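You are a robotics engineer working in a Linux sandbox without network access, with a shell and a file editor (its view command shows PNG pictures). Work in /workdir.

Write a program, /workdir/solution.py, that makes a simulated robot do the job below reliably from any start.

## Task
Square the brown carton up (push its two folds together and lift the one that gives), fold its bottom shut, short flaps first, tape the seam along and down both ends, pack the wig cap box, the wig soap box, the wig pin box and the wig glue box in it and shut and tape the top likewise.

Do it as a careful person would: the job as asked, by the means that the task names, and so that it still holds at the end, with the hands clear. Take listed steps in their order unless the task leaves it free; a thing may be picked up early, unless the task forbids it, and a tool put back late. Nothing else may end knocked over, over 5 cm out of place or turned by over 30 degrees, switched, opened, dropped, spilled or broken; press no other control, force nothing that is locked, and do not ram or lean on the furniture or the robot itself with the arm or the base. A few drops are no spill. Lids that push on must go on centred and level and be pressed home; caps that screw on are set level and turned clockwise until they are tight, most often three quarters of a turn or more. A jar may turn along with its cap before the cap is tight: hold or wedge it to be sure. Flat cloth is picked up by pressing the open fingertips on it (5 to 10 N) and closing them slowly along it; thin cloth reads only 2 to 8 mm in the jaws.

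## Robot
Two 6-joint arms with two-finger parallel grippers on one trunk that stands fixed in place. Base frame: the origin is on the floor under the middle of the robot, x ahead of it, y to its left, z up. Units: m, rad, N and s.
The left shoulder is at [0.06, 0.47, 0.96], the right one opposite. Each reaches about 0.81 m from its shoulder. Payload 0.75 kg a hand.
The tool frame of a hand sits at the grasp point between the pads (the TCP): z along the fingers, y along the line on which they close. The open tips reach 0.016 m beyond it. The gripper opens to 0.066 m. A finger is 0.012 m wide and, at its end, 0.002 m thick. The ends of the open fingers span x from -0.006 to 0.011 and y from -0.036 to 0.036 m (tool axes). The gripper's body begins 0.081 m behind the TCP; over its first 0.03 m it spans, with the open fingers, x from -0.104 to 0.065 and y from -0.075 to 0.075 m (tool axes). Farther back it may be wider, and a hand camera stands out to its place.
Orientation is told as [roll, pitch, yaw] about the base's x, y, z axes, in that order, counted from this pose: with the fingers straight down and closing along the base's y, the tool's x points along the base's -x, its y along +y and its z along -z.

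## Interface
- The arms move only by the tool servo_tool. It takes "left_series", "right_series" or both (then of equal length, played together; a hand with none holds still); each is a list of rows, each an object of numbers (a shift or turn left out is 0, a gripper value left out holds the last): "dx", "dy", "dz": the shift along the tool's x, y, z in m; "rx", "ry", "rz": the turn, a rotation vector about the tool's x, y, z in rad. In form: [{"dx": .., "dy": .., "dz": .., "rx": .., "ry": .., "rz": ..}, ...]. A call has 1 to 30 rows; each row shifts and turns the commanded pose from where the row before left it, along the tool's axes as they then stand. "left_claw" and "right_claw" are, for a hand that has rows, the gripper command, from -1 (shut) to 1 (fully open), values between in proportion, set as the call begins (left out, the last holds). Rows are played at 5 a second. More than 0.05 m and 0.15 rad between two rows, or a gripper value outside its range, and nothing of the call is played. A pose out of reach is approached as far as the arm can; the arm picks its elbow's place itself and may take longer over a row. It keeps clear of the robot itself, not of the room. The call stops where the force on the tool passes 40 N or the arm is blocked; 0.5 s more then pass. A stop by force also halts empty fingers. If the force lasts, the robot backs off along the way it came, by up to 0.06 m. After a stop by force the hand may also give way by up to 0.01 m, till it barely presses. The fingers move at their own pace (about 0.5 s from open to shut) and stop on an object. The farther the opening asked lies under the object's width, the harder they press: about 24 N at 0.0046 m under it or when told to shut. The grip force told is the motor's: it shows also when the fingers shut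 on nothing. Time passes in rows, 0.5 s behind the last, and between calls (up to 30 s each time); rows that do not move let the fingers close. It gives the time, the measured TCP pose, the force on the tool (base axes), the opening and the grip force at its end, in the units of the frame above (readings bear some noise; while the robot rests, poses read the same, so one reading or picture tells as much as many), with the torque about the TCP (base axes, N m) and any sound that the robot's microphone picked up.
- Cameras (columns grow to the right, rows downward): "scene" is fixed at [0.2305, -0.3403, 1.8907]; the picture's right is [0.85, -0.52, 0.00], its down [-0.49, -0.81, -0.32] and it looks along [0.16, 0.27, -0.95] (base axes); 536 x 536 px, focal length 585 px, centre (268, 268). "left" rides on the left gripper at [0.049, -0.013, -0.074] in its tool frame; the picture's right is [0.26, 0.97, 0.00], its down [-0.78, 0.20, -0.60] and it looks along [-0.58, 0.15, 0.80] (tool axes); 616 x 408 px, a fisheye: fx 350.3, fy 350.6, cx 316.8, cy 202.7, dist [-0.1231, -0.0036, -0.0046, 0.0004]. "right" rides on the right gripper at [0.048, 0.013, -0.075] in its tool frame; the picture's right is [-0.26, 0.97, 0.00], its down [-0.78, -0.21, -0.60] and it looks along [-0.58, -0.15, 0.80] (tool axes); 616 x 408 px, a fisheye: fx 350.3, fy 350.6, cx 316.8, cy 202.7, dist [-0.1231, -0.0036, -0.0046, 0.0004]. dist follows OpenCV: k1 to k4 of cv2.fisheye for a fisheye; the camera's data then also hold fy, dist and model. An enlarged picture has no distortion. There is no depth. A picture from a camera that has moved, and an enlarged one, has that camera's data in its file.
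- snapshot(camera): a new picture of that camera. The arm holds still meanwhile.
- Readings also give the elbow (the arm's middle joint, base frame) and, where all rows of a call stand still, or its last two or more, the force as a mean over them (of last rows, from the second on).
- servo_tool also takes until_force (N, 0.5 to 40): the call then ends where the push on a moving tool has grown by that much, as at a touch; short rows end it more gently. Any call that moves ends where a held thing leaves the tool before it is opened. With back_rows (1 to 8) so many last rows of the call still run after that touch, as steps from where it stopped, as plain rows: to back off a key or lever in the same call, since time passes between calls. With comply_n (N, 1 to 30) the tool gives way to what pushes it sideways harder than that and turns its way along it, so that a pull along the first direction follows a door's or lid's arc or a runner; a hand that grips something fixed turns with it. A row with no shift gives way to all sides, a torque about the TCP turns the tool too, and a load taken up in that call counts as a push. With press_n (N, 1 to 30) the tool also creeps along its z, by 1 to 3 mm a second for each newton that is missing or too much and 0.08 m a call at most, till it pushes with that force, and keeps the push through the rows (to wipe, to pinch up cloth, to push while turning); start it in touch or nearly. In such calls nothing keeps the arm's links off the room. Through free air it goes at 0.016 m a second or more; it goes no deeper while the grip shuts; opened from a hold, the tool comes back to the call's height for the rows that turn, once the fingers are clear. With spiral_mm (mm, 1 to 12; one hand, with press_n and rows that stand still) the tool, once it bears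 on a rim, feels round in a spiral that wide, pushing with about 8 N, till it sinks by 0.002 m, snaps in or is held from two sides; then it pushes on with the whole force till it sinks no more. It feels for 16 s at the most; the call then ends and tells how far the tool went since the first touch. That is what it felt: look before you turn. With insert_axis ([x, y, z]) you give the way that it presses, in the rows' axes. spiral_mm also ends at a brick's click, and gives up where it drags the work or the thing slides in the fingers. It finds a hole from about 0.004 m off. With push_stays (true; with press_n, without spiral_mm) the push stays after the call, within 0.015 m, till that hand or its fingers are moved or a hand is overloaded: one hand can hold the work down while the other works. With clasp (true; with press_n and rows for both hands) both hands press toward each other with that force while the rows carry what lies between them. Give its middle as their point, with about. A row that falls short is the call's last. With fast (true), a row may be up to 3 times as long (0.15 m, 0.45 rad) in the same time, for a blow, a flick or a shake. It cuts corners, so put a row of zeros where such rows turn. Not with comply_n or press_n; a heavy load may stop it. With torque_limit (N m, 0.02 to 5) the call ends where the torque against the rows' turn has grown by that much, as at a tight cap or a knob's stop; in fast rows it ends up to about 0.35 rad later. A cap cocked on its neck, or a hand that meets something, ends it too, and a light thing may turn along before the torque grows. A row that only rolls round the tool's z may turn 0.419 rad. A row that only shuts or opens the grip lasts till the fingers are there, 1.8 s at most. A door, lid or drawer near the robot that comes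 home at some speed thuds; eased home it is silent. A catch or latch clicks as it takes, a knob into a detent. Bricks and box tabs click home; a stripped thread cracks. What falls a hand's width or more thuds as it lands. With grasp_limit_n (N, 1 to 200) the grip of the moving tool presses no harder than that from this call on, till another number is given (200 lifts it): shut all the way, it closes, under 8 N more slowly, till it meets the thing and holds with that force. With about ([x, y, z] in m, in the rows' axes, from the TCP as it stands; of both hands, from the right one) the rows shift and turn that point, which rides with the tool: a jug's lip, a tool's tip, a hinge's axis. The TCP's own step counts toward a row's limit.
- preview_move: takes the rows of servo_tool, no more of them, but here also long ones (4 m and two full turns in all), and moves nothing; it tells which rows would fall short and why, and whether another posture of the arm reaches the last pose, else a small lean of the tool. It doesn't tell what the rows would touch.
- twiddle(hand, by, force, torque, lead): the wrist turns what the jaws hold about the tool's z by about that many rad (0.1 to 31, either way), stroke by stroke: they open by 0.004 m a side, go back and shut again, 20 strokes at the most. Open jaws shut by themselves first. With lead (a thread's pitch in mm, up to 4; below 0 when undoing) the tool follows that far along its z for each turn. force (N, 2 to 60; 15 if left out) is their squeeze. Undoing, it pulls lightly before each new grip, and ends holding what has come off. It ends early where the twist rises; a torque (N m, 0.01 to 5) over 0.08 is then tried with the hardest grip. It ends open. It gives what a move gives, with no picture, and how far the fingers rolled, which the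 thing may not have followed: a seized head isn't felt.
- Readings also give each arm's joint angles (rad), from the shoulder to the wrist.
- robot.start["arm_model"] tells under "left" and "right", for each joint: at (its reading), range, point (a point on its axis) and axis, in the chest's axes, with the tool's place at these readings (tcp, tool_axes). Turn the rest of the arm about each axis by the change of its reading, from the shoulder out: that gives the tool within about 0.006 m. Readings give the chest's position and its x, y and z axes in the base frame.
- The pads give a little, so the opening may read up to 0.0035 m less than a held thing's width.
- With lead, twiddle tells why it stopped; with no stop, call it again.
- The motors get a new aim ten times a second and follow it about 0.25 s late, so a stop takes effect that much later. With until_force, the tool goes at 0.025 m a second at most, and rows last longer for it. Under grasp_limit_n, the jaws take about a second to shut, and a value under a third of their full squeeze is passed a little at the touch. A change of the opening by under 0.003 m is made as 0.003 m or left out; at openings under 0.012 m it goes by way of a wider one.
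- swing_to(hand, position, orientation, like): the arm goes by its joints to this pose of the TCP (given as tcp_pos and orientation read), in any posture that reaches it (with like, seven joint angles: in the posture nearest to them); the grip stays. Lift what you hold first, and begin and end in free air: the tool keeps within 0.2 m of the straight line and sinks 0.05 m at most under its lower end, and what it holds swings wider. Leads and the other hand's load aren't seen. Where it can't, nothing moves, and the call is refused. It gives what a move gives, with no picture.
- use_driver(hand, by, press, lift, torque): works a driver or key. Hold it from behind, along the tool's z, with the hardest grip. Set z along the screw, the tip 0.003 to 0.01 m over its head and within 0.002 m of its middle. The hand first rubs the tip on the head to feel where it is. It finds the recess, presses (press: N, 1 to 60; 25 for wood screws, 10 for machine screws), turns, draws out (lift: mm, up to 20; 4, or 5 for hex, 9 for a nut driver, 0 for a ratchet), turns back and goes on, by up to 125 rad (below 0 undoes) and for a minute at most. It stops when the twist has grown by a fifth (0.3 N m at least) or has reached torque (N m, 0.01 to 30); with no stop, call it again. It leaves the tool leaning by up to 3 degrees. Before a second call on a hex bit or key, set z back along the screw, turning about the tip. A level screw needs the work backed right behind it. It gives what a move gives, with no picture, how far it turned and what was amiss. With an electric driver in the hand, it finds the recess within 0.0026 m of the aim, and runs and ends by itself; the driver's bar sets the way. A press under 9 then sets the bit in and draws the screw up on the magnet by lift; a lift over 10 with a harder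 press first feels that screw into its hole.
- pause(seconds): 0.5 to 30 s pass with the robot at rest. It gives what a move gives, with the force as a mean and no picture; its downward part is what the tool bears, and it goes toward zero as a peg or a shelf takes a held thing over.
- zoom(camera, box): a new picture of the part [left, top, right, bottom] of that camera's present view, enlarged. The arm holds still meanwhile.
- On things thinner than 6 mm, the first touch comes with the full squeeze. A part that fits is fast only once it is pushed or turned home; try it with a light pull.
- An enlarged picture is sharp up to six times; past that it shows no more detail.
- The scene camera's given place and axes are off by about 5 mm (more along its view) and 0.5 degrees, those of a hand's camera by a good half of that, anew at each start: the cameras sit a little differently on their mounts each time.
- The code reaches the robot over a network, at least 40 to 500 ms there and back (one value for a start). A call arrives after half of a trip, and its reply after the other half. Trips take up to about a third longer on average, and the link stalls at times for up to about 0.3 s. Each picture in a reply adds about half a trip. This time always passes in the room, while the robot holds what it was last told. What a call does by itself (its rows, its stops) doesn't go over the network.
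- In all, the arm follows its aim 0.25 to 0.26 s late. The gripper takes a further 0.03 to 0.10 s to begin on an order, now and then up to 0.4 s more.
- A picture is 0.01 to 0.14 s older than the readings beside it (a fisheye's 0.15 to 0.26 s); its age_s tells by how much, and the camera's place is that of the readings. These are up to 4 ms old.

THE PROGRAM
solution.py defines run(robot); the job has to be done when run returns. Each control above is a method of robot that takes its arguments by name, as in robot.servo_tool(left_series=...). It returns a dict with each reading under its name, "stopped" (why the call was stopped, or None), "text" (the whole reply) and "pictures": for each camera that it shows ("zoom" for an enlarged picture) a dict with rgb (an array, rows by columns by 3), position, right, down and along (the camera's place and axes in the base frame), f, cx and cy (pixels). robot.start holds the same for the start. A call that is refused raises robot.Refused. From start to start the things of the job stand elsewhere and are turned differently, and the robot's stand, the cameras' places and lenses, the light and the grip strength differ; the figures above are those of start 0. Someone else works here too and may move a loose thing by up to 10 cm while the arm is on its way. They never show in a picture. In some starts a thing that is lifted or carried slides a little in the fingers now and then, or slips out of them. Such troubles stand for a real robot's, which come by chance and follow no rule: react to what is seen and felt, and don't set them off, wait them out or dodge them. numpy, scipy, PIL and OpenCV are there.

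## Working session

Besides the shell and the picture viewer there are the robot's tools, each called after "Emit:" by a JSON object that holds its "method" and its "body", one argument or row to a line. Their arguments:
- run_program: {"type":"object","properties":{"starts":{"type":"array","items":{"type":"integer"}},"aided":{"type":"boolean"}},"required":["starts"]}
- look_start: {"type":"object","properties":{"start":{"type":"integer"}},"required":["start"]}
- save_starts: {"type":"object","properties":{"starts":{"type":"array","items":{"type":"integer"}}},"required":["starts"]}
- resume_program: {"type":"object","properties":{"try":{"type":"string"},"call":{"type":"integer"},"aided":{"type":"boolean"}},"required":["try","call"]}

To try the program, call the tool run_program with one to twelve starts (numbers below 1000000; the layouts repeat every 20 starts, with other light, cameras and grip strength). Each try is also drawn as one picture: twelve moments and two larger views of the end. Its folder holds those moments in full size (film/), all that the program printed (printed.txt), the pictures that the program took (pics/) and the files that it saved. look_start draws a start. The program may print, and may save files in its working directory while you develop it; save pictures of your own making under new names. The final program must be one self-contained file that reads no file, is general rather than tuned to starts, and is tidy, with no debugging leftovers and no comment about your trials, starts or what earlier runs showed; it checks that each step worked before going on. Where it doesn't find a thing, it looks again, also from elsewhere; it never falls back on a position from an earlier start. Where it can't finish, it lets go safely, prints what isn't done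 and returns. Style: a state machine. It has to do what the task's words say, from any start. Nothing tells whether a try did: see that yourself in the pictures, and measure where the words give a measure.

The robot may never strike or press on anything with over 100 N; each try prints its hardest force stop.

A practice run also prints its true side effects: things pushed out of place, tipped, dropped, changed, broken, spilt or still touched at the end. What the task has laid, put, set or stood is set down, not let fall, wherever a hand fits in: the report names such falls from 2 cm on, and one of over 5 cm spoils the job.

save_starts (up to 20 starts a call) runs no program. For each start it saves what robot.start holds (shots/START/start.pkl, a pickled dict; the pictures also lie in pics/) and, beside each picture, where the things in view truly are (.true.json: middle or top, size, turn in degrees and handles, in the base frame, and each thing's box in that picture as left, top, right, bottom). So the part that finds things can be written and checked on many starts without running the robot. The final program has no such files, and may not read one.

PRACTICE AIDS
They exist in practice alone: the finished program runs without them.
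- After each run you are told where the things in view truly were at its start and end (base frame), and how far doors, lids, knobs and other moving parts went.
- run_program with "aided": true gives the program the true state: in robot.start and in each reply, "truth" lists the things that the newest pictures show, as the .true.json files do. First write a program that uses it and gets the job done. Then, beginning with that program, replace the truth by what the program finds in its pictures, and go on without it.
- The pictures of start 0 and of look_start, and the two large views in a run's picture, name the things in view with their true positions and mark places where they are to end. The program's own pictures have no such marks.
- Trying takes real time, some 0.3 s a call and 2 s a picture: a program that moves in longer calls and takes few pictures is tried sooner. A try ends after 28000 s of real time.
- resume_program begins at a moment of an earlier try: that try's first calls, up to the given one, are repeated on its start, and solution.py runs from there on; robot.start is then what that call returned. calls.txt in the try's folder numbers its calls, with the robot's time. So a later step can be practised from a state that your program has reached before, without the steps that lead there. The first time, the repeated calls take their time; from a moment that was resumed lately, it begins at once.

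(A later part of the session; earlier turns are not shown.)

```bash
cd /workdir; cat src/d_plan.py src/m_hands.py src/p_flaps.py
```

```text
# ---------------------------------------------------------------- keeping clear

def hand_balls(hand, width):
    """The hand as balls (x, y, z, radius) in its tool frame; the fingertips come first."""
    balls = []
    for back in (3, 11, 20, 30, 42, 55, 68, 80):
        radius, half = min(2.5 + 0.1 * back, 9), min(5.3 + 0.27 * back, 27)
        across = 500 * width + min(1 + 0.44 * back, 27) - radius
        balls += [(x * (half - radius), s * across, back, radius) for s in (-1, 1) for x in (-1, 1)]
    balls += [(x, y, 102, 13) for x in (-8, 8) for y in np.linspace(-63, 63, 8)]
    balls += [(52, -13 * SIDE[hand], 95, 16), (34, -13 * SIDE[hand], 108, 12), (-42, 0, 140, 15)]
    balls += [(x, y, back, 16) for x in (-70, -90) for y in (-10, 10) for back in (133, 146)]
    balls += [(0, 0, back, 32) for back in (132, 160, 188, 216)]
    return np.array(balls) * [0.001, 0.001, -0.001, 0.001] + [0, 0, TIP, 0]


FINGERTIPS = 16


def arm_balls(hand, q, T, shape):
    """Centres and radii of hand and forearm for a row of postures."""
    lean = q[:, 1] + q[:, 2]
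    fore = np.stack([np.cos(q[:, 0]) * np.sin(lean), np.sin(q[:, 0]) * np.sin(lean), np.cos(lean)], -1)
    wrist = T[:, :3, 3] - HAND * T[:, :3, 2]
    links = wrist[:, None] - fore[:, None] * np.linspace(0.04, FOREARM, 6)[:, None]
    centres = np.einsum("nij,bj->nbi", T[:, :3, :3], shape[:, :3]) + T[:, None, :3, 3]
    return np.concatenate([centres, links], 1), np.r_[shape[:, 3], np.full(6, 0.035)]


def distances(points, blocks):
    """How far each point lies from the nearest of some blocks, given as (frame, half sizes)."""
    if not blocks:
        return np.full(points.shape[:-1], np.inf)
    frames, halves = np.array([b[0] for b in blocks]), np.array([b[1] for b in blocks])
    axes = frames[:, :3, :3].transpose(1, 0, 2).reshape(3, -1)
    origins = np.einsum("mi,mij->mj", frames[:, :3, 3], frames[:, :3, :3])
    beyond = np.abs((points @ axes).reshape(*points.shape[:-1], -1, 3) - origins) - halves
    return (np.linalg.norm(np.maximum(beyond, 0), axis=-1) + np.minimum(beyond.max(-1), 0)).min(-1)


def block(low, high):
    low, high = np.array(low, float), np.array(high, float)
    return pose((low + high) / 2), (high - low) / 2


TRUNK = [block((-0.4, -0.7, 0.3), (0.16, 0.7, 0.89))]
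TABLE_TOP = block((-1, -2, 0), (2, 2, TABLE))


def postures(hand, T):
    """Joint angles for a row of poses: with the wrist bent one way, and bent the other."""
    w = T[:, :3, 3] - HAND * T[:, :3, 2] - shoulder(hand)
    upper, bend = np.hypot(UPPER, ELBOW_SET), np.arctan2(ELBOW_SET, UPPER)
    cosine = ((w * w).sum(1) - upper ** 2 - FOREARM ** 2) / (2 * upper * FOREARM)
    elbow = np.arccos(np.clip(cosine, -1, 1))
    lean = np.arctan2(np.hypot(w[:, 0], w[:, 1]), w[:, 2])
    lean -= np.arctan2(FOREARM * np.sin(elbow), upper + FOREARM * np.cos(elbow))
    arm = [np.arctan2(w[:, 1], w[:, 0]), lean - bend, elbow + bend - np.maximum(cosine - 1, 0)]
    fore = Rotation.from_euler("ZY", np.column_stack([arm[0], lean + elbow])).as_matrix()
    M = fore.transpose(0, 2, 1) @ T[:, :3, :3]
    return [np.column_stack(arm + [np.arctan2(s * M[:, 1, 2], s * M[:, 0, 2]), s * np.arccos(np.clip(M[:, 2, 2], -1, 1)),
                                   np.arctan2(s * M[:, 2, 1], -s * M[:, 2, 0])]) for s in (1, -1)]


def strain(q):
    """A cost for a row of postures; from 100 on they can't be gone through."""
    ends = np.minimum(q - Q_LOW, Q_HIGH - q).min()
    elbow, wrist = q[:, 2].min() - STRETCHED, np.abs(q[:, 4]).min()
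    jump = np.abs(np.diff(q, axis=0)).max() if len(q) > 1 else 0
    lack = max(0.08 - ends, 0.04 - elbow, 0.15 - wrist, jump - 1.2)
    return (100 + 100 * lack if lack > 0 else 0) + sum(
        weight * max(0, 1 - value / ample) ** 2 for weight, value, ample in ((4, ends, 0.5), (6, elbow, 0.6), (5, wrist, 0.6)))


def dense(path, step=0.02, turn=0.15):
    """A path with poses filled in, and for each of them the number of the nearest given pose."""
    poses, numbers = [path[0]], [0]
    for i, (A, B) in enumerate(zip(path, path[1:])):
        far, angle = gap(A, B)
        count = int(max(far / step, angle / turn)) + 1
        poses += [blend(A, B, (k + 1) / count) for k in range(count)]
        numbers += [i + round((k + 1) / count) for k in range(count)]
    return np.array(poses), np.array(numbers)


def arm_blocks(hand, q, width):
    """An arm as blocks, for the other one to keep clear of."""
    T = forward(hand, q)
    parts = [((0, 0, 17), (11, 500 * width + 10, 18)), ((0, 0, 62), (26, 500 * width + 26, 27)), ((0, 0, 102), (21, 76, 13)),
             ((45, -13 * SIDE[hand], 100), (22, 16, 20)), ((-68, 0, 139), (38, 26, 22)), ((0, 0, 180), (32, 32, 68))]
    blocks = [(T @ pose(np.array(at) * [0.001, 0.001, -0.001] + TIP * Z), np.array(half) / 1000) for at, half in parts]
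    fore = rot(Z, q[0]) @ rot(Y, q[1] + q[2])
    return blocks + [(pose(T[:3, 3] - HAND * T[:3, 2] - fore[:, 2] * FOREARM / 2, fore), np.array([0.035, 0.035, 0.18]))]


def gaps(hand, q, T, shape, blocks, skip=0):
    """The least gap between the arm and the blocks in each of some postures."""
    centres, radii = arm_balls(hand, q, T, shape)
    return (distances(centres[:, skip:], blocks) - radii[skip:]).min(1)


def tight(room_left, ample):
    return 8 * max(0, 1 - room_left / ample) ** 2


class Way:
    """A path for one hand, with the joint angles that go with it and its cost."""

    def __init__(self, hand, key, path, q, cost):
        self.hand, self.key, self.path, self.q, self.cost = hand, key, path, q, cost
        self.gap = self.graze = np.inf


def choose(hand, options, shape, fixed, scenes=None, near=None, ample=0.02):
    """The best of some paths, given as (key, cost, poses).

    scenes gives, for a key, two lists of blocks for each pose: those to keep clear of, and those that the fingertips work on.
    """
    ways = []
    for key, cost, path in options:
        for q in postures(hand, np.array(path)):
            away = 0 if near is None else 0.2 * np.abs(q[0] - near)[3:].sum()
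            ways.append(Way(hand, key, path, q, cost + strain(q) + away))
    ways.sort(key=lambda way: way.cost)
    best = None
    for way in ways:
        if best is not None and way.cost >= best.cost:
            break
        T, bare = np.array(way.path), way.cost
        way.gap = min(gaps(hand, way.q, T, shape, fixed).min(), gaps(hand, way.q, T, shape, [TABLE_TOP], 2 * FINGERTIPS).min())
        way.cost = bare + tight(way.gap, ample)
        for i, (avoided, touched) in list(enumerate(scenes(way.key) if scenes else []))[::-1]:
            if best is not None and way.cost >= best.cost:
                break
            way.gap = min(way.gap, gaps(hand, way.q[i:i + 1], T[i:i + 1], shape, avoided)[0])
            way.graze = min(way.graze, gaps(hand, way.q[i:i + 1], T[i:i + 1], shape, touched, FINGERTIPS)[0])
            way.cost = bare + tight(way.gap, ample) + tight(way.graze + 0.004, 0.012) / 2
        if best is None or way.cost < best.cost:
            best = way
    return best


def detours(hand, start, goal, shape, blocks):
    """Ways from one posture to another: straight away, a swing by the joints, and straight in; the best first."""
    def straight(q, rise, inward, back=0.0):
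        T = forward(hand, q)
        if rise + inward + back == 0:
            return 0, q
        poses = dense([T, shifted(T, rise * Z + inward * unit((shoulder(hand) - T[:3, 3]) * [1, 1, 0]) - back * T[:3, 2])])[0]
        Q = follow(hand, q, poses[1:])
        clear = gaps(hand, Q, poses, shape, blocks)
        stuck = min(room(p) for p in Q[1:]) < 0.02 or np.abs(np.diff(Q, axis=0)).max() > 0.4
        return 0.6 + 4 * (rise + inward + back) + 100 * stuck + 3 * tight(clear[1:].min() + 0.002 - min(clear[0], 0), min(max(clear[0], 0.004), 0.02)), Q[-1]

    def swung(*through):
        cost = 0
        for a, b in zip(through, through[1:]):
            Q = np.linspace(a, b, int(np.abs(b - a).max() / 0.08) + 2)
            T = np.array([forward(hand, q) for q in Q])
            chord = np.linspace(T[0, :3, 3], T[-1, :3, 3], len(T))
            strays = np.linalg.norm(T[:, :3, 3] - chord, axis=1).max() > 0.18 or T[:, 2, 3].min() < chord[:, 2].min() - 0.04
            cost += 0.5 + 50 * strays + 3 * tight(gaps(hand, Q, T, shape, blocks).min(), 0.045)
        return cost

    steps = ((0, 0), (0.04, 0), (0.08, 0.03), (0.14, 0.08), (0.2, 0.12), (0.03, 0.08), (0.08, 0.16), (0.3, 0.15), (0, 0, 0.08), (0, 0.07, 0.07))
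    outs, ins = ([straight(q, *step) for step in steps] for q in (start, goal))
    found = []
    for cost, a, b in sorted(((c + d, a, b) for c, a in outs for d, b in ins), key=lambda way: way[0]):
        if found and cost + 0.5 > min(way[0] for way in found) + 0.5:
            break
        found.append((cost + swung(a, b), [a, b]))
        if found[-1][0] > cost + 2:
            middle = np.r_[0.6 * (a[0] + b[0]) / 2, -0.5, 1.7, (a[3:] + b[3:]) / 2]
            found.append((cost + swung(a, middle, b), [a, middle, b]))
    return sorted(found, key=lambda way: way[0])




# ---------------------------------------------------------------- the work place

TRAYS = ("order tray", "gun tray")
GUN_PARTS = (((37, 9, 0), 0, (54, 23, 29)), ((37, 9, 0), 45, (54, 23, 29)), ((37, 9, 0), 90, (54, 23, 29)), ((37, 9, 0), 135, (54, 23, 29)),
             ((-80, -17.5, 0), 0, (74, 11, 17)), ((115, -40, 0), 0, (39, 23, 29)))
NO_LOAD = np.zeros((0, 4))


def parts(name, T, half):
    if name != GUN:
        return [(T, half)]
    return [(T @ pose(np.array(at) / 1000, rot(Z, rad(turn))), np.array(size) / 1000) for at, turn, size in GUN_PARTS]


def tip_pose(tip, R, edge=0.0):
    """The tool pose that puts the middle of the fingertips, or an edge of them, at a point."""
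    return pose(tip - R @ [edge, 0, TIP], R)


def other(hand):
    return HANDS[hand == "left"]


class Bench:
    """The robot with what it knows of the things round it; maybe lists other ways in which the carton may now be."""

    def __init__(self, robot):
        self.robot, self.body = robot, Body(robot)
        self.things, self.carton, self.maybe, self.fumbled = {}, None, [], set()
        self.loads = {hand: NO_LOAD for hand in HANDS}

    def shape(self, hand, width=None):
        return np.r_[hand_balls(hand, self.body[hand].width if width is None else width), self.loads[hand]]

    def fixed(self, but=()):
        """The trunk and the known things, as blocks."""
        return TRUNK + [part for name, thing in self.things.items() if name not in but for part in parts(name, *thing)]

    def arm(self, hand):
        """An arm with what it holds, as blocks."""
        arm = self.body[hand]
        return arm_blocks(hand, arm.joints, arm.width) + [(arm.at @ pose(ball[:3]), np.full(3, 0.85 * ball[3])) for ball in self.loads[hand]]

    def holds(self, hand):
        return len(self.loads[hand]) > 0

    def obstacles(self, hand):
        return self.fixed() + self.arm(other(hand)) + (self.carton.blocks() if self.carton else [])

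    def free_place(self, place, heading):
        """The place nearest to a wanted one, to its left or right, where the standing carton keeps off the trays and off a hand at the gun."""
        rim = np.array([(x * (LENGTH / 2 + CARD), y * (WIDTH / 2 + CARD), 0) for x in np.linspace(-1, 1, 21) for y in np.linspace(-1, 1, 15)])
        taken = [self.things[name] for name in TRAYS] + [(self.gun_home @ pose(PINCHED), np.array([0.03, 0.082, 0.05]))]
        for aside in sorted(np.arange(-0.1, 0.16, 0.004), key=abs):
            free = place + aside * np.array([-0.25, 1])
            if distances(rim @ rot(Z, heading).T + [*free, TABLE + 0.005], taken).min() > 0.012:
                return free
        raise Trouble("there is no room for the carton between the trays")

    def travel(self, hand, q, width=None):
        """Bring a hand to a posture, round all that is known to be in the way."""
        arm = self.body[hand]
        shape = self.shape(hand, max(arm.width, width or 0))
        claws = {} if width is None else {hand: width}
        start = arm.q
        if np.abs(q - start).max() < 0.06:
            return self.body.move(0.15, claws, **{hand: forward(hand, q)})
        for cost, through in detours(hand, start, q, shape, self.obstacles(hand) + [TABLE_TOP])[:3]:
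            self.note("travel", hand, round(cost, 1), len(through))
            if cost > 30:
                break
            try:
                if through[0] is not start:
                    self.body.move(0.2, **{hand: forward(hand, through[0])})
                for posture in through[1:]:
                    self.body.swing(hand, forward(hand, posture), posture)
            except self.robot.Refused:
                self.note("refused")
                start = arm.q
                continue
            if through[-1] is not q or claws:
                self.body.move(0.15, claws, **{hand: forward(hand, q)})
            return
        raise Cramped("the %s hand finds no free way" % hand)

    def enter(self, way, width=None):
        """Bring a hand to the beginning of a way."""
        self.note(way.hand, way.key, "cost %.1f gap %.0f graze %.0f" % (way.cost, way.gap * 1000, way.graze * 1000), way.q[0].round(2), way.q[-1].round(2))
        if way.cost > 100:
            raise Cramped("the %s hand can't get at its work" % way.hand)
        self.travel(way.hand, way.q[0], width)

    def draw_back(self, hand):
        """Draw a hand out of what it is at: back along its fingers, or as nearly so as the arm can."""
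        arm = self.body[hand]
        back = -arm.goal[:3, 2]
        for way in (0.05 * back + 0.02 * Z, 0.06 * Z, 0.04 * unit(shoulder(hand) - arm.goal[:3, 3]) + 0.03 * Z):
            poses = dense([arm.goal, shifted(arm.goal, way)])[0]
            joints = follow(hand, arm.q, poses[1:])
            if min(room(q) for q in joints[1:]) > 0.02 and gaps(hand, joints, poses, self.shape(hand), TRUNK).min() > 0.01:
                return self.body.move(0.08, **{hand: poses[-1]})


# ---------------------------------------------------------------- turning the carton up and folding its flaps

SEAM = rad(35)
HANGING = rad(62)
LONG, SHORT = {"left": "back", "right": "front"}, {"left": "left", "right": "right"}
# a long flap's angle, the fingertip's reach from the hinge, and the push that this takes inward and downward
ARC = np.array([(0, 0.055, 5, 0), (17, 0.057, 7, 2), (35, 0.059, 4, 3), (53, 0.052, 2, 4), (72, 0.043, 0.5, 5.5), (89, 0.047, 0, 7)])
PROP_REACH, NOTCH = 0.028, 0.051


class Folder(Squarer):

    def turn_up(self, place):
        """Pinch the upper one of the near flaps, swing the lying carton under it and tip it onto its far flaps."""
        k = self.carton
        hinge, foot = np.array([0, (WIDTH + CARD) / 2, -HEIGHT / 2]), np.array([0, -WIDTH / 2 - CARD, HEIGHT / 2 + FLAP])
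        turn = wrap(SEAM - k.heading())
        stood = k.on_table(rot(Z, turn) @ k.T[:3, :3] @ rot(X, np.pi / 2), place)

        def rolled(angle, lift, late=1):
            share = np.clip(angle / HANGING, 0, 1) ** late
            R = rot(Z, turn * share) @ k.T[:3, :3] @ rot(X, angle)
            edge = apply(k.T, foot) * (1 - share) + apply(stood.T, foot) * share
            return pose(edge - R @ foot + lift * Z, R)

        def grip(T, bend, slant, flip, along, depth=0.026, aside=0.0, back=0.0):
            R = rot(X, bend) @ rot(Y, -slant) @ aim(Z, flip * Y)
            return T @ tip_pose(hinge + along * X + rot(X, bend) @ [0, aside, depth - FLAP] - back * R[:, 2], R)

        def path(pitch, late, *hold):
            open_at = k.T @ pose(rot(X, pitch) @ [0, 0, FLAP] - FLAP * Z)
            swing = [grip(rolled(s * HANGING, 0.025 * min(3 * s, 1), late), pitch + s * (rad(30) - pitch), *hold) for s in np.linspace(0, 1, 10)]
            tip = [grip(rolled(rad(a), lift), rad(bend), *hold) for a, bend, lift in ((72, 24, 0.008), (81, 15, 0.002), (90, 5, -0.002))]
            return ([grip(open_at, pitch, *hold, 0.03, 0.016, back) for back in (0.06, 0)] + swing + tip
                    + [grip(stood.T, rad(5), *hold, back=0.06)])

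        keys = [(pitch, late, slant, flip, along) for pitch in rad([10, 20, 30, 38]) for late in (1, 4) for slant in rad([-45, -30, -15, 0, 15])
                for flip in (1, -1) for along in (-0.04, -0.02, 0)]
        options = [(key, ((key[0] - rad(15)) / rad(12)) ** 2 + key[1] / 4 + (key[2] / rad(45)) ** 2 + (key[4] / 0.05) ** 2, path(*key)) for key in keys]
        scene = [(k.blocks(but=[("back", "lower")]), [])] * 2
        hand = "right"
        way = choose(hand, options, hand_balls(hand, 0.05), self.fixed(), lambda key: scene, self.body[hand].joints, 0.015)
        self.enter(way, 0.06)
        self.body.move(0.06, **{hand: way.path[1]})
        self.body.move(0.03, {hand: 0.0}, rows=4, **{hand: way.path[2]})
        self.note("pinched", self.body[hand].width)
        self.maybe += [stood.flipped(), k.on_table(rot(Z, turn / 2) @ k.T[:3, :3], place)]
        try:
            if self.body[hand].width < 0.0012:
                raise Trouble("the fingers have missed the flap")
            self.body.move(0.12, **{hand: way.path[3:-4]})
            self.check("hanging")
            self.body.move(0.08, **{hand: way.path[-4:-1]})
            self.check("down")
        finally:
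            self.body.grip(**{hand: 0.03})
        self.body.move(0.08, **{hand: way.path[-1]})
        self.carton = stood.flipped()

    def reach_flaps(self, walls, courses, holds):
        """Plan ways on which a fingertip of each hand runs over one of two facing flaps.

        A course lists the flap's angle, the tip's reach from the hinge and how far it keeps off the flap.
        """
        k = self.carton
        states = [k.folded([walls[hand] for hand in HANDS], rad(angles)) for angles in zip(*(courses[hand][:, 0] for hand in HANDS))]

        def plan(hand, offset, mate):
            wall = walls[hand]
            hinge = k.panels()[wall][0][:3, 0] * SIDE[hand]
            tips = [state.on_flap(wall, r, off) + offset * hinge for state, (_, r, off) in zip(states, courses[hand])]
            options = [(key, cost, [pose(tip, k.T[:3, :3]) @ hold for tip, hold in zip(tips, poses)]) for key, cost, poses in holds(hand)]
            mine, under = [(wall, "upper"), wall], [(w, "upper") for w in WALLS if walls is LONG]
            others = [arm_blocks("right", q, mate.key[0]) for q in mate.q] if mate else [[]] * len(states)
            scene = [(state.blocks(but=mine + under) + blocks, [state.panels()[name] for name in mine]) for state, blocks in zip(states, others)]
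            return choose(hand, options, hand_balls(hand, max(key[0] for key, _, _ in options)), self.fixed(), lambda key: scene, self.body[hand].joints)

        plans = []
        for offset in (-0.04, -0.02, 0, 0.02, 0.04):
            right = plan("right", offset, None)
            plans.append((right, plan("left", offset, right), (offset / 0.04) ** 2))
        ways = min(plans, key=lambda plan: plan[0].cost + plan[1].cost + plan[2])[:2]
        for way in ways:
            self.enter(way, way.key[0])
        return {way.hand: way.path for way in ways}

    def fold(self, walls):
        """Fold two facing flaps level in turn; pushed together, only the weaker would give, and the carton slide away.

        The hand that waits props the carton: at first low on its flap, afterwards with its open fingers astride its wall's edge.
        """
        k = self.carton
        bent = {hand: np.degrees(k.flaps[FLAPS.index((wall, "upper"))]) for hand, wall in walls.items()}
        outward = {hand: k.panels()[wall][0][:3, 2] for hand, wall in walls.items()}
        first, second = sorted(HANDS, key=lambda hand: -max(bent[hand], 15))
        stages = {first: np.r_[ARC, [ARC[-1]] * len(ARC)][:, :2], second: np.r_[[(0, PROP_REACH)] * len(ARC), ARC[:, :2]]}
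        courses = {}
        for hand, course in stages.items():
            wide = 0.028 + 0.06 * np.sin(rad(max(0, -bent[hand])))
            courses[hand] = np.array([(0, 0.105, wide + 0.01), (*course[0], wide)] + [(*stage, 0.002) for stage in course])

        def holds(hand):
            out = k.T[:3, :3].T @ outward[hand]
            for slant in rad([20, 28, 36]):
                opening = NOTCH / np.cos(slant)
                for tilt in rad([-40, -27, -14, 0, 14, 27, 40]):
                    for flip in (1, -1):
                        R = aim(-Z * np.cos(slant) - out * np.sin(slant), flip * out) @ rot(Y, tilt)
                        hold = tip_pose(flip * opening / 2 * R[:, 1], R, -0.006 * np.sign(tilt))
                        yield (opening, slant, tilt, flip), ((slant - rad(32)) / rad(15)) ** 2 + tilt ** 2, [hold] * len(courses[hand])

        paths = self.reach_flaps(walls, courses, holds)
        self.body.move(0.1, **{hand: path[1:3] for hand, path in paths.items()})
        self.check("at")
        bearing = 0 * Z
        for start, hand in ((2, first), (2 + len(ARC), second)):
            needed = ARC[:, 2:] * np.clip((ARC[:, :1] - bent[hand]) / 17, 0, 1) * (1 if walls is LONG else 0.7)
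            push = {hand: [-inward * outward[hand] - down * Z for inward, down in needed],
                    other(hand): [inward * outward[hand] + bearing for inward, _ in needed]}
            bearing = push[hand][-1]
            self.body.move(0.06, push=push, **{h: path[start:start + len(ARC)] for h, path in paths.items()})
            self.check("folded " + hand)
        self.robot.pause(seconds=3 if walls is LONG else 0.5)
        self.body.move(0.12, push={hand: 0 * Z for hand in HANDS},
                       **{hand: [shifted(path[-1], rise * Z + out * outward[hand]) for rise, out in ((0.04, 0.012), (0.085, 0.045))] for hand, path in paths.items()})
        self.carton = k.folded(walls.values(), rad(52))

    def tuck(self, seconds):
        """Push both short flaps far past level and keep them there, so that they spring back to about level."""
        angles = np.array([45, 45, 62, 80, 100, 120, 136, 148])
        course = np.c_[angles, np.interp(angles, [90, 130], [0.055, 0.044]), [0.04] + [0.002] * 7]

        def holds(hand):
            return [((0.0, first, tilt, flip), ((28 - first) / 12) ** 2,
                     [tip_pose(0 * Z, rot(X, rad(tilt)) @ aim(-Z * np.cos(a) - SIDE[hand] * X * np.sin(a), flip * X))
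                      for a in np.interp(angles, [45, 90, 130, 160], rad([first, 0.72 * first, 0.3 * first, -2]))])
                    for first in (28, 16) for tilt in (-36, -28, -20, -10, 0, 10, 20, 28, 36) for flip in (1, -1)]

        k = self.carton
        paths = self.reach_flaps(SHORT, {hand: course for hand in HANDS}, holds)
        push = {hand: [-3 * min(a / 90, 1) * k.folded([wall], rad(a)).panels()[wall, "upper"][0][:3, 2] for a in angles[1:]] for hand, wall in SHORT.items()}
        self.body.move(0.07, push=push, **{hand: path[1:] for hand, path in paths.items()})
        self.body.settle(*HANDS, within=0.004, tries=1)
        self.robot.pause(seconds=seconds)
        self.check("held")
        self.body.move(0.12, push={hand: 0 * Z for hand in HANDS}, **{hand: path[-2::-1] for hand, path in paths.items()})
        self.carton = k.folded(SHORT.values(), rad(92))
```

```bash
cd /workdir; cat src/s_job.py src/r_pack.py
```

```text
# ---------------------------------------------------------------- the job as a state machine

TAPING, PACKING = ((0.39, 0.105), SEAM, (0.018, rad(9))), ((0.39, 0.0), rad(3), (0.02, rad(6)))
PATIENCE = {"survey": 2, "look": 45, "drag": 3, "square_up": 4, "stand_up": 3, "shift": 7, "short_flaps": 4, "tuck_in": 3, "long_flaps": 4,
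            "fetch": 5, "tape": 3, "put_back": 6, "inspect": 6, "turn_over": 6, "spread": 4, "pack": 10, "count": 10,
            "set_down": 4, "retreat": 12}


class Job(Packer):
    """Each state is a method that does one step and names the next state; a step that fails leads to "retreat"."""

    def __init__(self, robot):
        super().__init__(robot)
        self.taped, self.unpacked, self.visits = 0, list(BOXES), Counter()
        self.state, self.cramped, self.gun_astray = "survey", False, False

    def may(self, state):
        return self.visits[state, self.taped] < PATIENCE[state]

    def run(self):
        trouble = None
        while self.state != "done" and self.may(self.state):
            state = self.state
            self.visits[state, self.taped] += 1
            self.entering(state)
            try:
                self.state = getattr(self, state)() or "look"
            except (Trouble, self.robot.Refused) as error:
                trouble, self.cramped, self.state = error, isinstance(error, Cramped), "retreat"
                self.note("TROUBLE", error)
        if self.state != "done":
            self.give_up(trouble)

    def give_up(self, trouble):
        """Put down what is held, take the hands clear and tell what is left to do."""
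        for step in (self.retreat, self.set_down, self.put_back, self.clear_hands):
            try:
                step()
            except (Trouble, self.robot.Refused) as error:
                trouble = error
        left = ["shutting and taping the bottom"][self.taped:] + ["packing the " + name for name in self.unpacked]
        left += ["shutting and taping the top"] * (self.taped < 2) + ["putting the tape gun back"] * self.gun_astray
        print("Stopped before %r (last trouble: %s). Not done: %s." % (self.state, trouble, ", ".join(left)))

    def clear_hands(self):
        for hand in HANDS if self.carton else ():
            self.park(hand)

    def station(self):
        """The place and heading at which the standing carton is to be worked on next, and how far off it may be."""
        place, heading, slack = PACKING if self.carton.floored() and self.unpacked else TAPING
        return self.free_place(place, heading), heading, np.array(slack) / (2 if self.cramped else 1)

    def next_step(self):
        """The state that the carton, as last seen, calls for."""
        k = self.carton
        if abs(k.T[2, 1]) > 0.9:
            if k.corner < rad(12) and self.flat_shift().any() and self.may("drag"):
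                return "drag"
            return "square_up" if k.corner < rad(76) else "stand_up"
        if not k.stands():
            return "turn_over"
        if self.taped == 2:
            return "done"
        place, heading, slack = self.station()
        if ((np.linalg.norm(k.T[:2, 3] - place), abs(k.heading() - heading)) > slack).any() and self.may("shift"):
            return "shift"
        if self.taped and not k.floored():
            return "turn_over"
        long, short = k.flaps[[4, 6]], k.flaps[[5, 7]]
        if k.floored() and self.unpacked:
            return "spread" if long.max() > rad(-22) and self.may("spread") else "pack"
        if long.min() > rad(40):
            return "fetch"
        if short.min() > rad(81) and self.visits["long_flaps", self.taped] <= self.visits["tuck_in", self.taped]:
            return "long_flaps"
        if long.max() > rad(14):
            return "spread"
        return "tuck_in" if short.min() > rad(35) else "short_flaps"

    # ---- the states

    def survey(self):
        self.take_stock()

    def look(self):
        self.find_carton()
        state, self.cramped = self.next_step(), False
        return state

    def drag(self):
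        self.drag_flat()

    def square_up(self):
        self.square(self.visits["square_up", 0] - 1)

    def stand_up(self):
        self.turn_up(self.free_place(*TAPING[:2]))

    def shift(self):
        self.shift_carton(*self.station()[:2])

    def short_flaps(self):
        self.fold(SHORT)

    def tuck_in(self):
        self.tuck(30 if self.visits["tuck_in", self.taped] > 1 else 18)

    def long_flaps(self):
        self.fold(LONG)

    def fetch(self):
        self.search(GUN)
        if not self.gun_astray:
            self.gun_home = self.things[GUN][0]
        self.fetch_gun()
        self.gun_astray = True
        self.measure_gun()
        if abs(self.pivot - PIVOT) > rad(14) or abs(self.pinch[0] - CHOKED[0]) > 0.018:
            raise Trouble("the gun sits badly in the fingers")
        return "put_back" if self.taped == 2 else "tape"

    def tape(self):
        self.lay_tape()
        return "put_back"

    def put_back(self):
        if self.holds("left"):
            self.measure_gun()
            self.return_gun()
            self.search(GUN)
            far, turn = gap(self.things[GUN][0], self.gun_home)
            self.gun_astray = bool(far > 0.04 or turn > rad(25))
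        return "inspect"

    def inspect(self):
        views = self.find_carton(FACING_ENDS)
        shares = tape_shares(views, self.carton) * self.carton.stands()
        self.note("tape", shares)
        if shares[1] > 0.4:
            self.carton, self.maybe = self.carton.folded(("front", "back"), np.pi / 2), []
        if (shares > (0.6, 0.85, 0.6)).all():
            self.taped = 2 if self.carton.floored() else 1
        return "fetch" if self.taped == 2 and self.gun_astray else self.next_step()

    def turn_over(self):
        self.tip_over(self.free_place(*TAPING[:2]) + [0.01, 0])

    def spread(self):
        self.spread_flaps()

    def pack(self):
        name = self.unpacked[0]
        self.search(name)
        self.pick_box(name)
        self.stow_box(name)
        return "count"

    def count(self):
        """Glare can hide a box in the carton, so one that was let go inside also counts if it shows nowhere outside."""
        name = self.unpacked[0]
        if self.lies_inside(name) or (name not in self.fumbled and not self.shows(name)):
            self.unpacked.remove(name)
        self.follow_carton("left")
        return self.next_step() if self.unpacked else "look"

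    def set_down(self):
        if self.holds("right"):
            self.return_box()

    def retreat(self):
        if self.carton is None:
            return "survey"
        self.body.ease(*HANDS)
        boxed = self.holds("right")
        for hand in HANDS:
            if self.holds(hand) and self.body[hand].width < 0.014:
                self.loads[hand] = NO_LOAD
            self.draw_back(hand)
        if self.holds("left"):
            return "put_back"
        return "set_down" if self.holds("right") else "count" if boxed else "look"


def run(robot):
    Job(robot).run()


# ---------------------------------------------------------------- turning the carton over and packing it

CLASP, CLASP_SPAN = 8.0, 0.052
SLOTS = dict(zip(BOXES, ((0.0, 0.0), (0.067, 0.0), (-0.065, 0.0), (0.0, 0.034))))
FLOOR = CARD - HEIGHT / 2
SPREAD, GENTLE = rad(-35), 10


def box_hold(size, lean, roll):
    """The tool in the frame of a box (x across it, y along it), leaning toward the box's -y and rolled toward its -x."""
    R = rot(Y, -roll) @ rot(X, lean) @ aim(-Z, -X)
    return tip_pose(np.array([0, 0.008, size[2] / 2 - 0.014]), R)


def box_rim(size):
    return np.array([(i, j, h) for i in (-1, 1) for j in (-1, 0, 1) for h in (-1, 1)]) * size / 2


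class Packer(Taper):

    def shift_carton(self, place, heading):
        """Take the standing carton by two opposite corners, each between the open fingers of a hand, and slide it to a place."""
        k = self.carton
        lag = rad(5) + np.clip(0.15 * (heading - k.heading()), -rad(3), rad(3))
        goal = pose([place[0], place[1], k.T[2, 3]], rot(Z, heading + lag))
        self.maybe += [k.at(blend(k.T, goal, 0.5)), k.at(goal)]
        stops = [(k, 0.03)] + [(k.at(blend(k.T, goal, share)), 0) for share in np.linspace(0, 1, 5)] + [(k.at(goal), 0.03)]
        height = np.clip(TABLE + 0.075 - k.T[2, 3], -0.02, 0.025)
        scene = [([], state.blocks()) for state, _ in stops]

        def contact(hand, state, out, slant, bearing, spin):
            side = np.clip(bearing - state.heading(), rad(25), rad(68))
            inward = -SIDE[hand] * np.array([np.cos(side), np.sin(side), 0])
            between = SIDE[hand] * np.array([HALF - 0.028 * np.sin(side), WIDTH / 2 + CARD - 0.028 * np.cos(side), 0]) + height * Z
            fingers = inward * np.cos(slant) - Z * np.sin(slant)
            R = aim(fingers, np.cross(Z, fingers)) @ rot(Z, spin)
            return state.T @ tip_pose(between - out * inward, R, 0.005 * np.sign(inward @ R[:, 0]))

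        ways = {}
        for hand in HANDS:
            keys = [(slant, bearing, spin) for slant in (30, 40, 50) for bearing in (60, 80) for spin in (0, 180)]
            options = [(key, ((key[0] - 40) / 20) ** 2, [contact(hand, *stop, *rad(key)) for stop in stops]) for key in keys]
            ways[hand] = choose(hand, options, hand_balls(hand, 0.06), self.fixed(), lambda key: scene, self.body[hand].joints)
        for way in ways.values():
            self.enter(way, 0.06)
        squeeze = [unit((b[:3, 3] - a[:3, 3]) * [1, 1, 0]) * 3.0 for a, b in zip(ways["left"].path, ways["right"].path)]
        self.body.move(0.05, push={hand: SIDE[hand] * squeeze[1] for hand in HANDS}, **{hand: way.path[1] for hand, way in ways.items()})
        self.check("clasped")
        self.body.move(0.08, push={hand: SIDE[hand] * np.array(squeeze[2:-1]) for hand in HANDS}, **{hand: way.path[2:-1] for hand, way in ways.items()})
        self.check("slid")
        self.body.move(0.08, push={hand: 0 * Z for hand in HANDS}, **{hand: way.path[-1] for hand, way in ways.items()})
        self.carton = k.at(goal @ pose(R=rot(Z, -lag)))

    def tip_over(self, place):
        """Clasp the long walls and give the taped carton a quarter turn, on its way from upside down to upright.

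        The left fingertips bear head-on, so that they grip and drive; the right one bears aslant, so that it slides.
        """
        k = self.carton
        across, middle = k.T[:3, 1], np.array([0, 0, -0.016])
        turns, lifts = rad([0, 0, 0, 15, 30, 45, 60, 75, 90, 90, 90]), [0, 0, 0.012, 0.018, 0.02, 0.02, 0.02, 0.02, 0.016, 0, 0]

        def stages(sense):
            return [(k.on_table(k.T[:3, :3] @ rot(Y, sense * turn), k.T[:2, 3] + (place - k.T[:2, 3]) * turn / turns[-1], lift), sense * turn, out)
                    for turn, lift, out in zip(turns, lifts, [0.025] + [0] * 9 + [0.025])]

        def contact(state, hand, R, out):
            edge = 0.005 * np.sign(-SIDE[hand] * across @ R[:, 0])
            return tip_pose(apply(state.T, middle + SIDE[hand] * (WIDTH / 2 + CARD + out) * Y), R, edge)

        def driver(turn, slant, begin):
            fingers = -across * np.cos(slant) - Z * np.sin(slant)
            return rot(across, turn - begin) @ aim(fingers, np.cross(Z, fingers))

        def prop(turn, slant, aside, spin):
            fingers = rot(Z, aside) @ across * np.cos(slant) - Z * np.sin(slant)
            return aim(fingers, np.cross(Z, fingers)) @ rot(Z, spin)

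        def plan(hand, axes, width, keys, stops):
            scene = [([], state.blocks()) for state, _, _ in stops]
            options = [(key, cost, [contact(state, hand, axes(turn, *rad(key)), out) for state, turn, out in stops]) for key, cost in keys]
            return choose(hand, options, hand_balls(hand, width), self.fixed(), lambda key: scene, self.body[hand].joints)

        stops = {sense: stages(sense) for sense in (1, -1) if sense * k.T[2, 0] < 0.5}
        drivers = {sense: plan("left", driver, CLASP_SPAN, [((8, sense * begin), 0) for begin in (60, 75, 90)], stops[sense]) for sense in stops}
        sense = min(drivers, key=lambda sense: drivers[sense].cost)
        props = [((slant, aside, spin), ((slant - 40) / 25) ** 2 + (aside / 20) ** 2) for slant in (35, 45, 55) for aside in (0, -12, -24) for spin in (0, 180)]
        ways = {"left": drivers[sense], "right": plan("right", prop, 0.0, props, stops[sense])}
        self.enter(ways["left"], CLASP_SPAN)
        self.enter(ways["right"], 0.0)
        turned = stops[sense][-1][0]
        self.maybe.append(turned if k.stands() else turned.flipped().facing(SEAM))

        def run(speed, stretch, push=None):
            self.body.move(speed, push=push, **{hand: way.path[stretch] for hand, way in ways.items()})
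            self.check(str(stretch))

        run(0.04, 1, {hand: -SIDE[hand] * CLASP * across for hand in HANDS})
        run(0.1, slice(2, -2))
        run(0.04, -2)
        run(0.08, -1, {hand: 0 * Z for hand in HANDS})
        self.carton = self.maybe[-1]

    def spread_flaps(self):
        """Bend both long flaps outward, to make room for the hand."""
        k = self.carton
        ways = {}
        for hand, angle in (("right", k.flaps[4]), ("left", k.flaps[6])):
            inside = np.minimum((WIDTH / 2 - FLAP * np.sin(angle) - 0.014, FLAP * np.cos(max(angle, 0)) - 0.014), (0.045, 0.05))
            stations = np.array([(inside[0] - 0.005, 0.115), inside, (0.085, 0.048), (0.115, 0.035), (0.13, 0.012), (0.132, 0.11)])
            tips = [np.array([0, SIDE[hand] * y, HEIGHT / 2 + z]) for y, z in stations]
            options = [((out, along, spin), ((out - 20) / 20) ** 2 + (along / 40) ** 2,
                        [k.T @ tip_pose(tip, rot(X, -SIDE[hand] * rad(out)) @ rot(Y, rad(along)) @ DOWN @ rot(Z, rad(spin))) for tip in tips])
                       for out in (15, 25) for along in (-30, -15, 0) for spin in (90, 270)]
            mate = [arm_blocks("right", q, 0) for q in ways["right"].q] if ways else [[]] * len(stations)
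            scene = [(k.blocks(but=[("front", "upper"), ("back", "upper")]) + blocks, []) for blocks in mate]
            ways[hand] = choose(hand, options, hand_balls(hand, 0), self.fixed(), lambda key: scene, self.body[hand].joints)
        for way in ways.values():
            self.enter(way, 0.0)
        self.body.move(0.1, **{hand: way.path[1] for hand, way in ways.items()})
        self.check("inside")
        self.body.move(0.07, **{hand: way.path[2:5] for hand, way in ways.items()})
        self.check("spread")
        self.body.move(0.12, **{hand: way.path[5] for hand, way in ways.items()})
        self.carton = k.folded(("front", "back"), SPREAD)

    def pick_box(self, name):
        """Take a box by its long sides and lift it."""
        size, arm = 2 * self.things[name][1][[1, 0, 2]], self.body["right"]
        width = min(size[0] + 0.022, JAW)
        options = [((lean, roll), ((lean - 18) / 15) ** 2 + (roll / 12) ** 2,
                    [shifted(self.things[name][0] @ pose(R=rot(Z, turn)) @ box_hold(size, rad(lean), rad(roll)), rise * Z) for rise in (0.06, 0)])
                   for turn in rad([90, -90]) for lean in (18, 26, 34) for roll in (-22, -15, -8, 0, 8, 15, 22)]
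        self.pick = choose("right", options, hand_balls("right", width), TRUNK + self.carton.blocks(), None, arm.joints)
        self.enter(self.pick, width)
        self.body.move(0.08, right=shifted(self.pick.path[1], 0.026 * Z))
        self.body.settle("right", tries=1)
        if not self.stays(name, "right"):
            raise Trouble("the %s has been moved" % name)
        self.fumbled.add(name)
        self.body.move(0.05, right=self.pick.path[1])
        if arm.miss()[2] > 0.006:
            raise Trouble("the fingers have come down on the %s" % name)
        self.bcheck(name, "down")
        self.body.grip(rows=5, limit=GENTLE, right=0.0)
        if abs(arm.width + 0.001 - size[0]) > 0.006:
            self.body.grip(rows=2, right=width)
            raise Trouble("the fingers aren't on the long sides of the %s" % name)
        del self.things[name]
        self.size, corners = size, box_rim(size)
        self.loads["right"] = np.c_[apply(inv(box_hold(size, rad(self.pick.key[0]), 0)), corners - 0.006 * np.sign(corners)), np.full(len(corners), 0.006)]
        self.body.move(0.12, right=self.pick.path[0])
        self.bcheck(name, "lifted")

    def release_box(self):
        self.body.grip(rows=2, right=self.body["right"].width + 0.012)
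        self.loads["right"] = NO_LOAD

    def return_box(self):
        """Set the held box down where it was taken."""
        self.enter(self.pick)
        self.body.move(0.06, right=shifted(self.pick.path[1], 0.002 * Z))
        self.release_box()
        self.body.move(0.12, right=self.pick.path[0])

    def stow_box(self, name):
        """Lower the held box into the middle of the carton, move it over to its place and let go."""
        size, (slot, level), k, pick = self.size, SLOTS[name], self.carton, self.pick
        hold, corners = box_hold(size, rad(pick.key[0]), 0), box_rim(size)
        aside = min(WIDTH / 2 - size[1] / 2 - 0.011, 0.018)
        roll = np.sign(slot) * rad(22)

        def held(x, y, z, lean, roll=0.0):
            R = box_hold(size, rad(lean), roll)[:3, :3] @ hold[:3, :3].T
            return k.T @ pose([x, y, FLOOR + z - (corners @ R[2]).min()], R) @ hold

        def lowering(lean, more):
            inside = [held(0, aside, 0.07, lean + more / 4), held(slot * 0.9, aside, 0.045, lean, roll)] if slot else [held(0, aside, level + 0.035, lean + more / 6)]
            return [held(0, 0, 0.185, lean + more), held(0, aside / 2, 0.12, lean + more * 0.7)] + inside + [held(slot, aside, level + 0.007, lean, roll)]

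        options = [((lean, more), ((lean - pick.key[0]) / 12) ** 2 + (more / 15) ** 2, lowering(lean, more)) for lean in (10, 14, 18, 22, 26) for more in (0, 8, 16)]
        scene = [(k.blocks(), [])] * len(options[0][2])
        way = choose("right", options, hand_balls("right", size[0]), self.fixed(), lambda key: scene, self.body["right"].joints, 0.012)
        self.enter(way)
        self.bcheck(name, "over")
        self.body.move(0.1, right=way.path[1:-1])
        self.bcheck(name, "in")
        if np.linalg.norm(self.body["right"].miss()) > 0.012:
            raise Trouble("the %s has caught on the carton" % name)
        self.body.move(0.06, right=way.path[-1])
        self.bcheck(name, "low")
        self.release_box()
        self.fumbled.discard(name)
        self.bcheck(name, "let go")
        self.body.move(0.15, right=way.path[-2::-1])
        self.bcheck(name, "out")

    def lies_inside(self, name):
        """Whether a look from above shows a box in the carton."""
        k = self.carton
        self.watch("right", k.T[:3, 3], [(0, -0.04, 0.3), (-0.03, -0.07, 0.3), (0, -0.1, 0.28)])
        if not self.found(name, [Colours(view) for view in self.views("right")], TRAY_FLOOR + SLOTS[name][1]):
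            return False
        inside = distances(self.things[name][0][:3, 3], [(k.T, np.array([LENGTH, WIDTH, 2 * HEIGHT]) / 2)]) < 0
        if inside:
            del self.things[name]
        return inside
```

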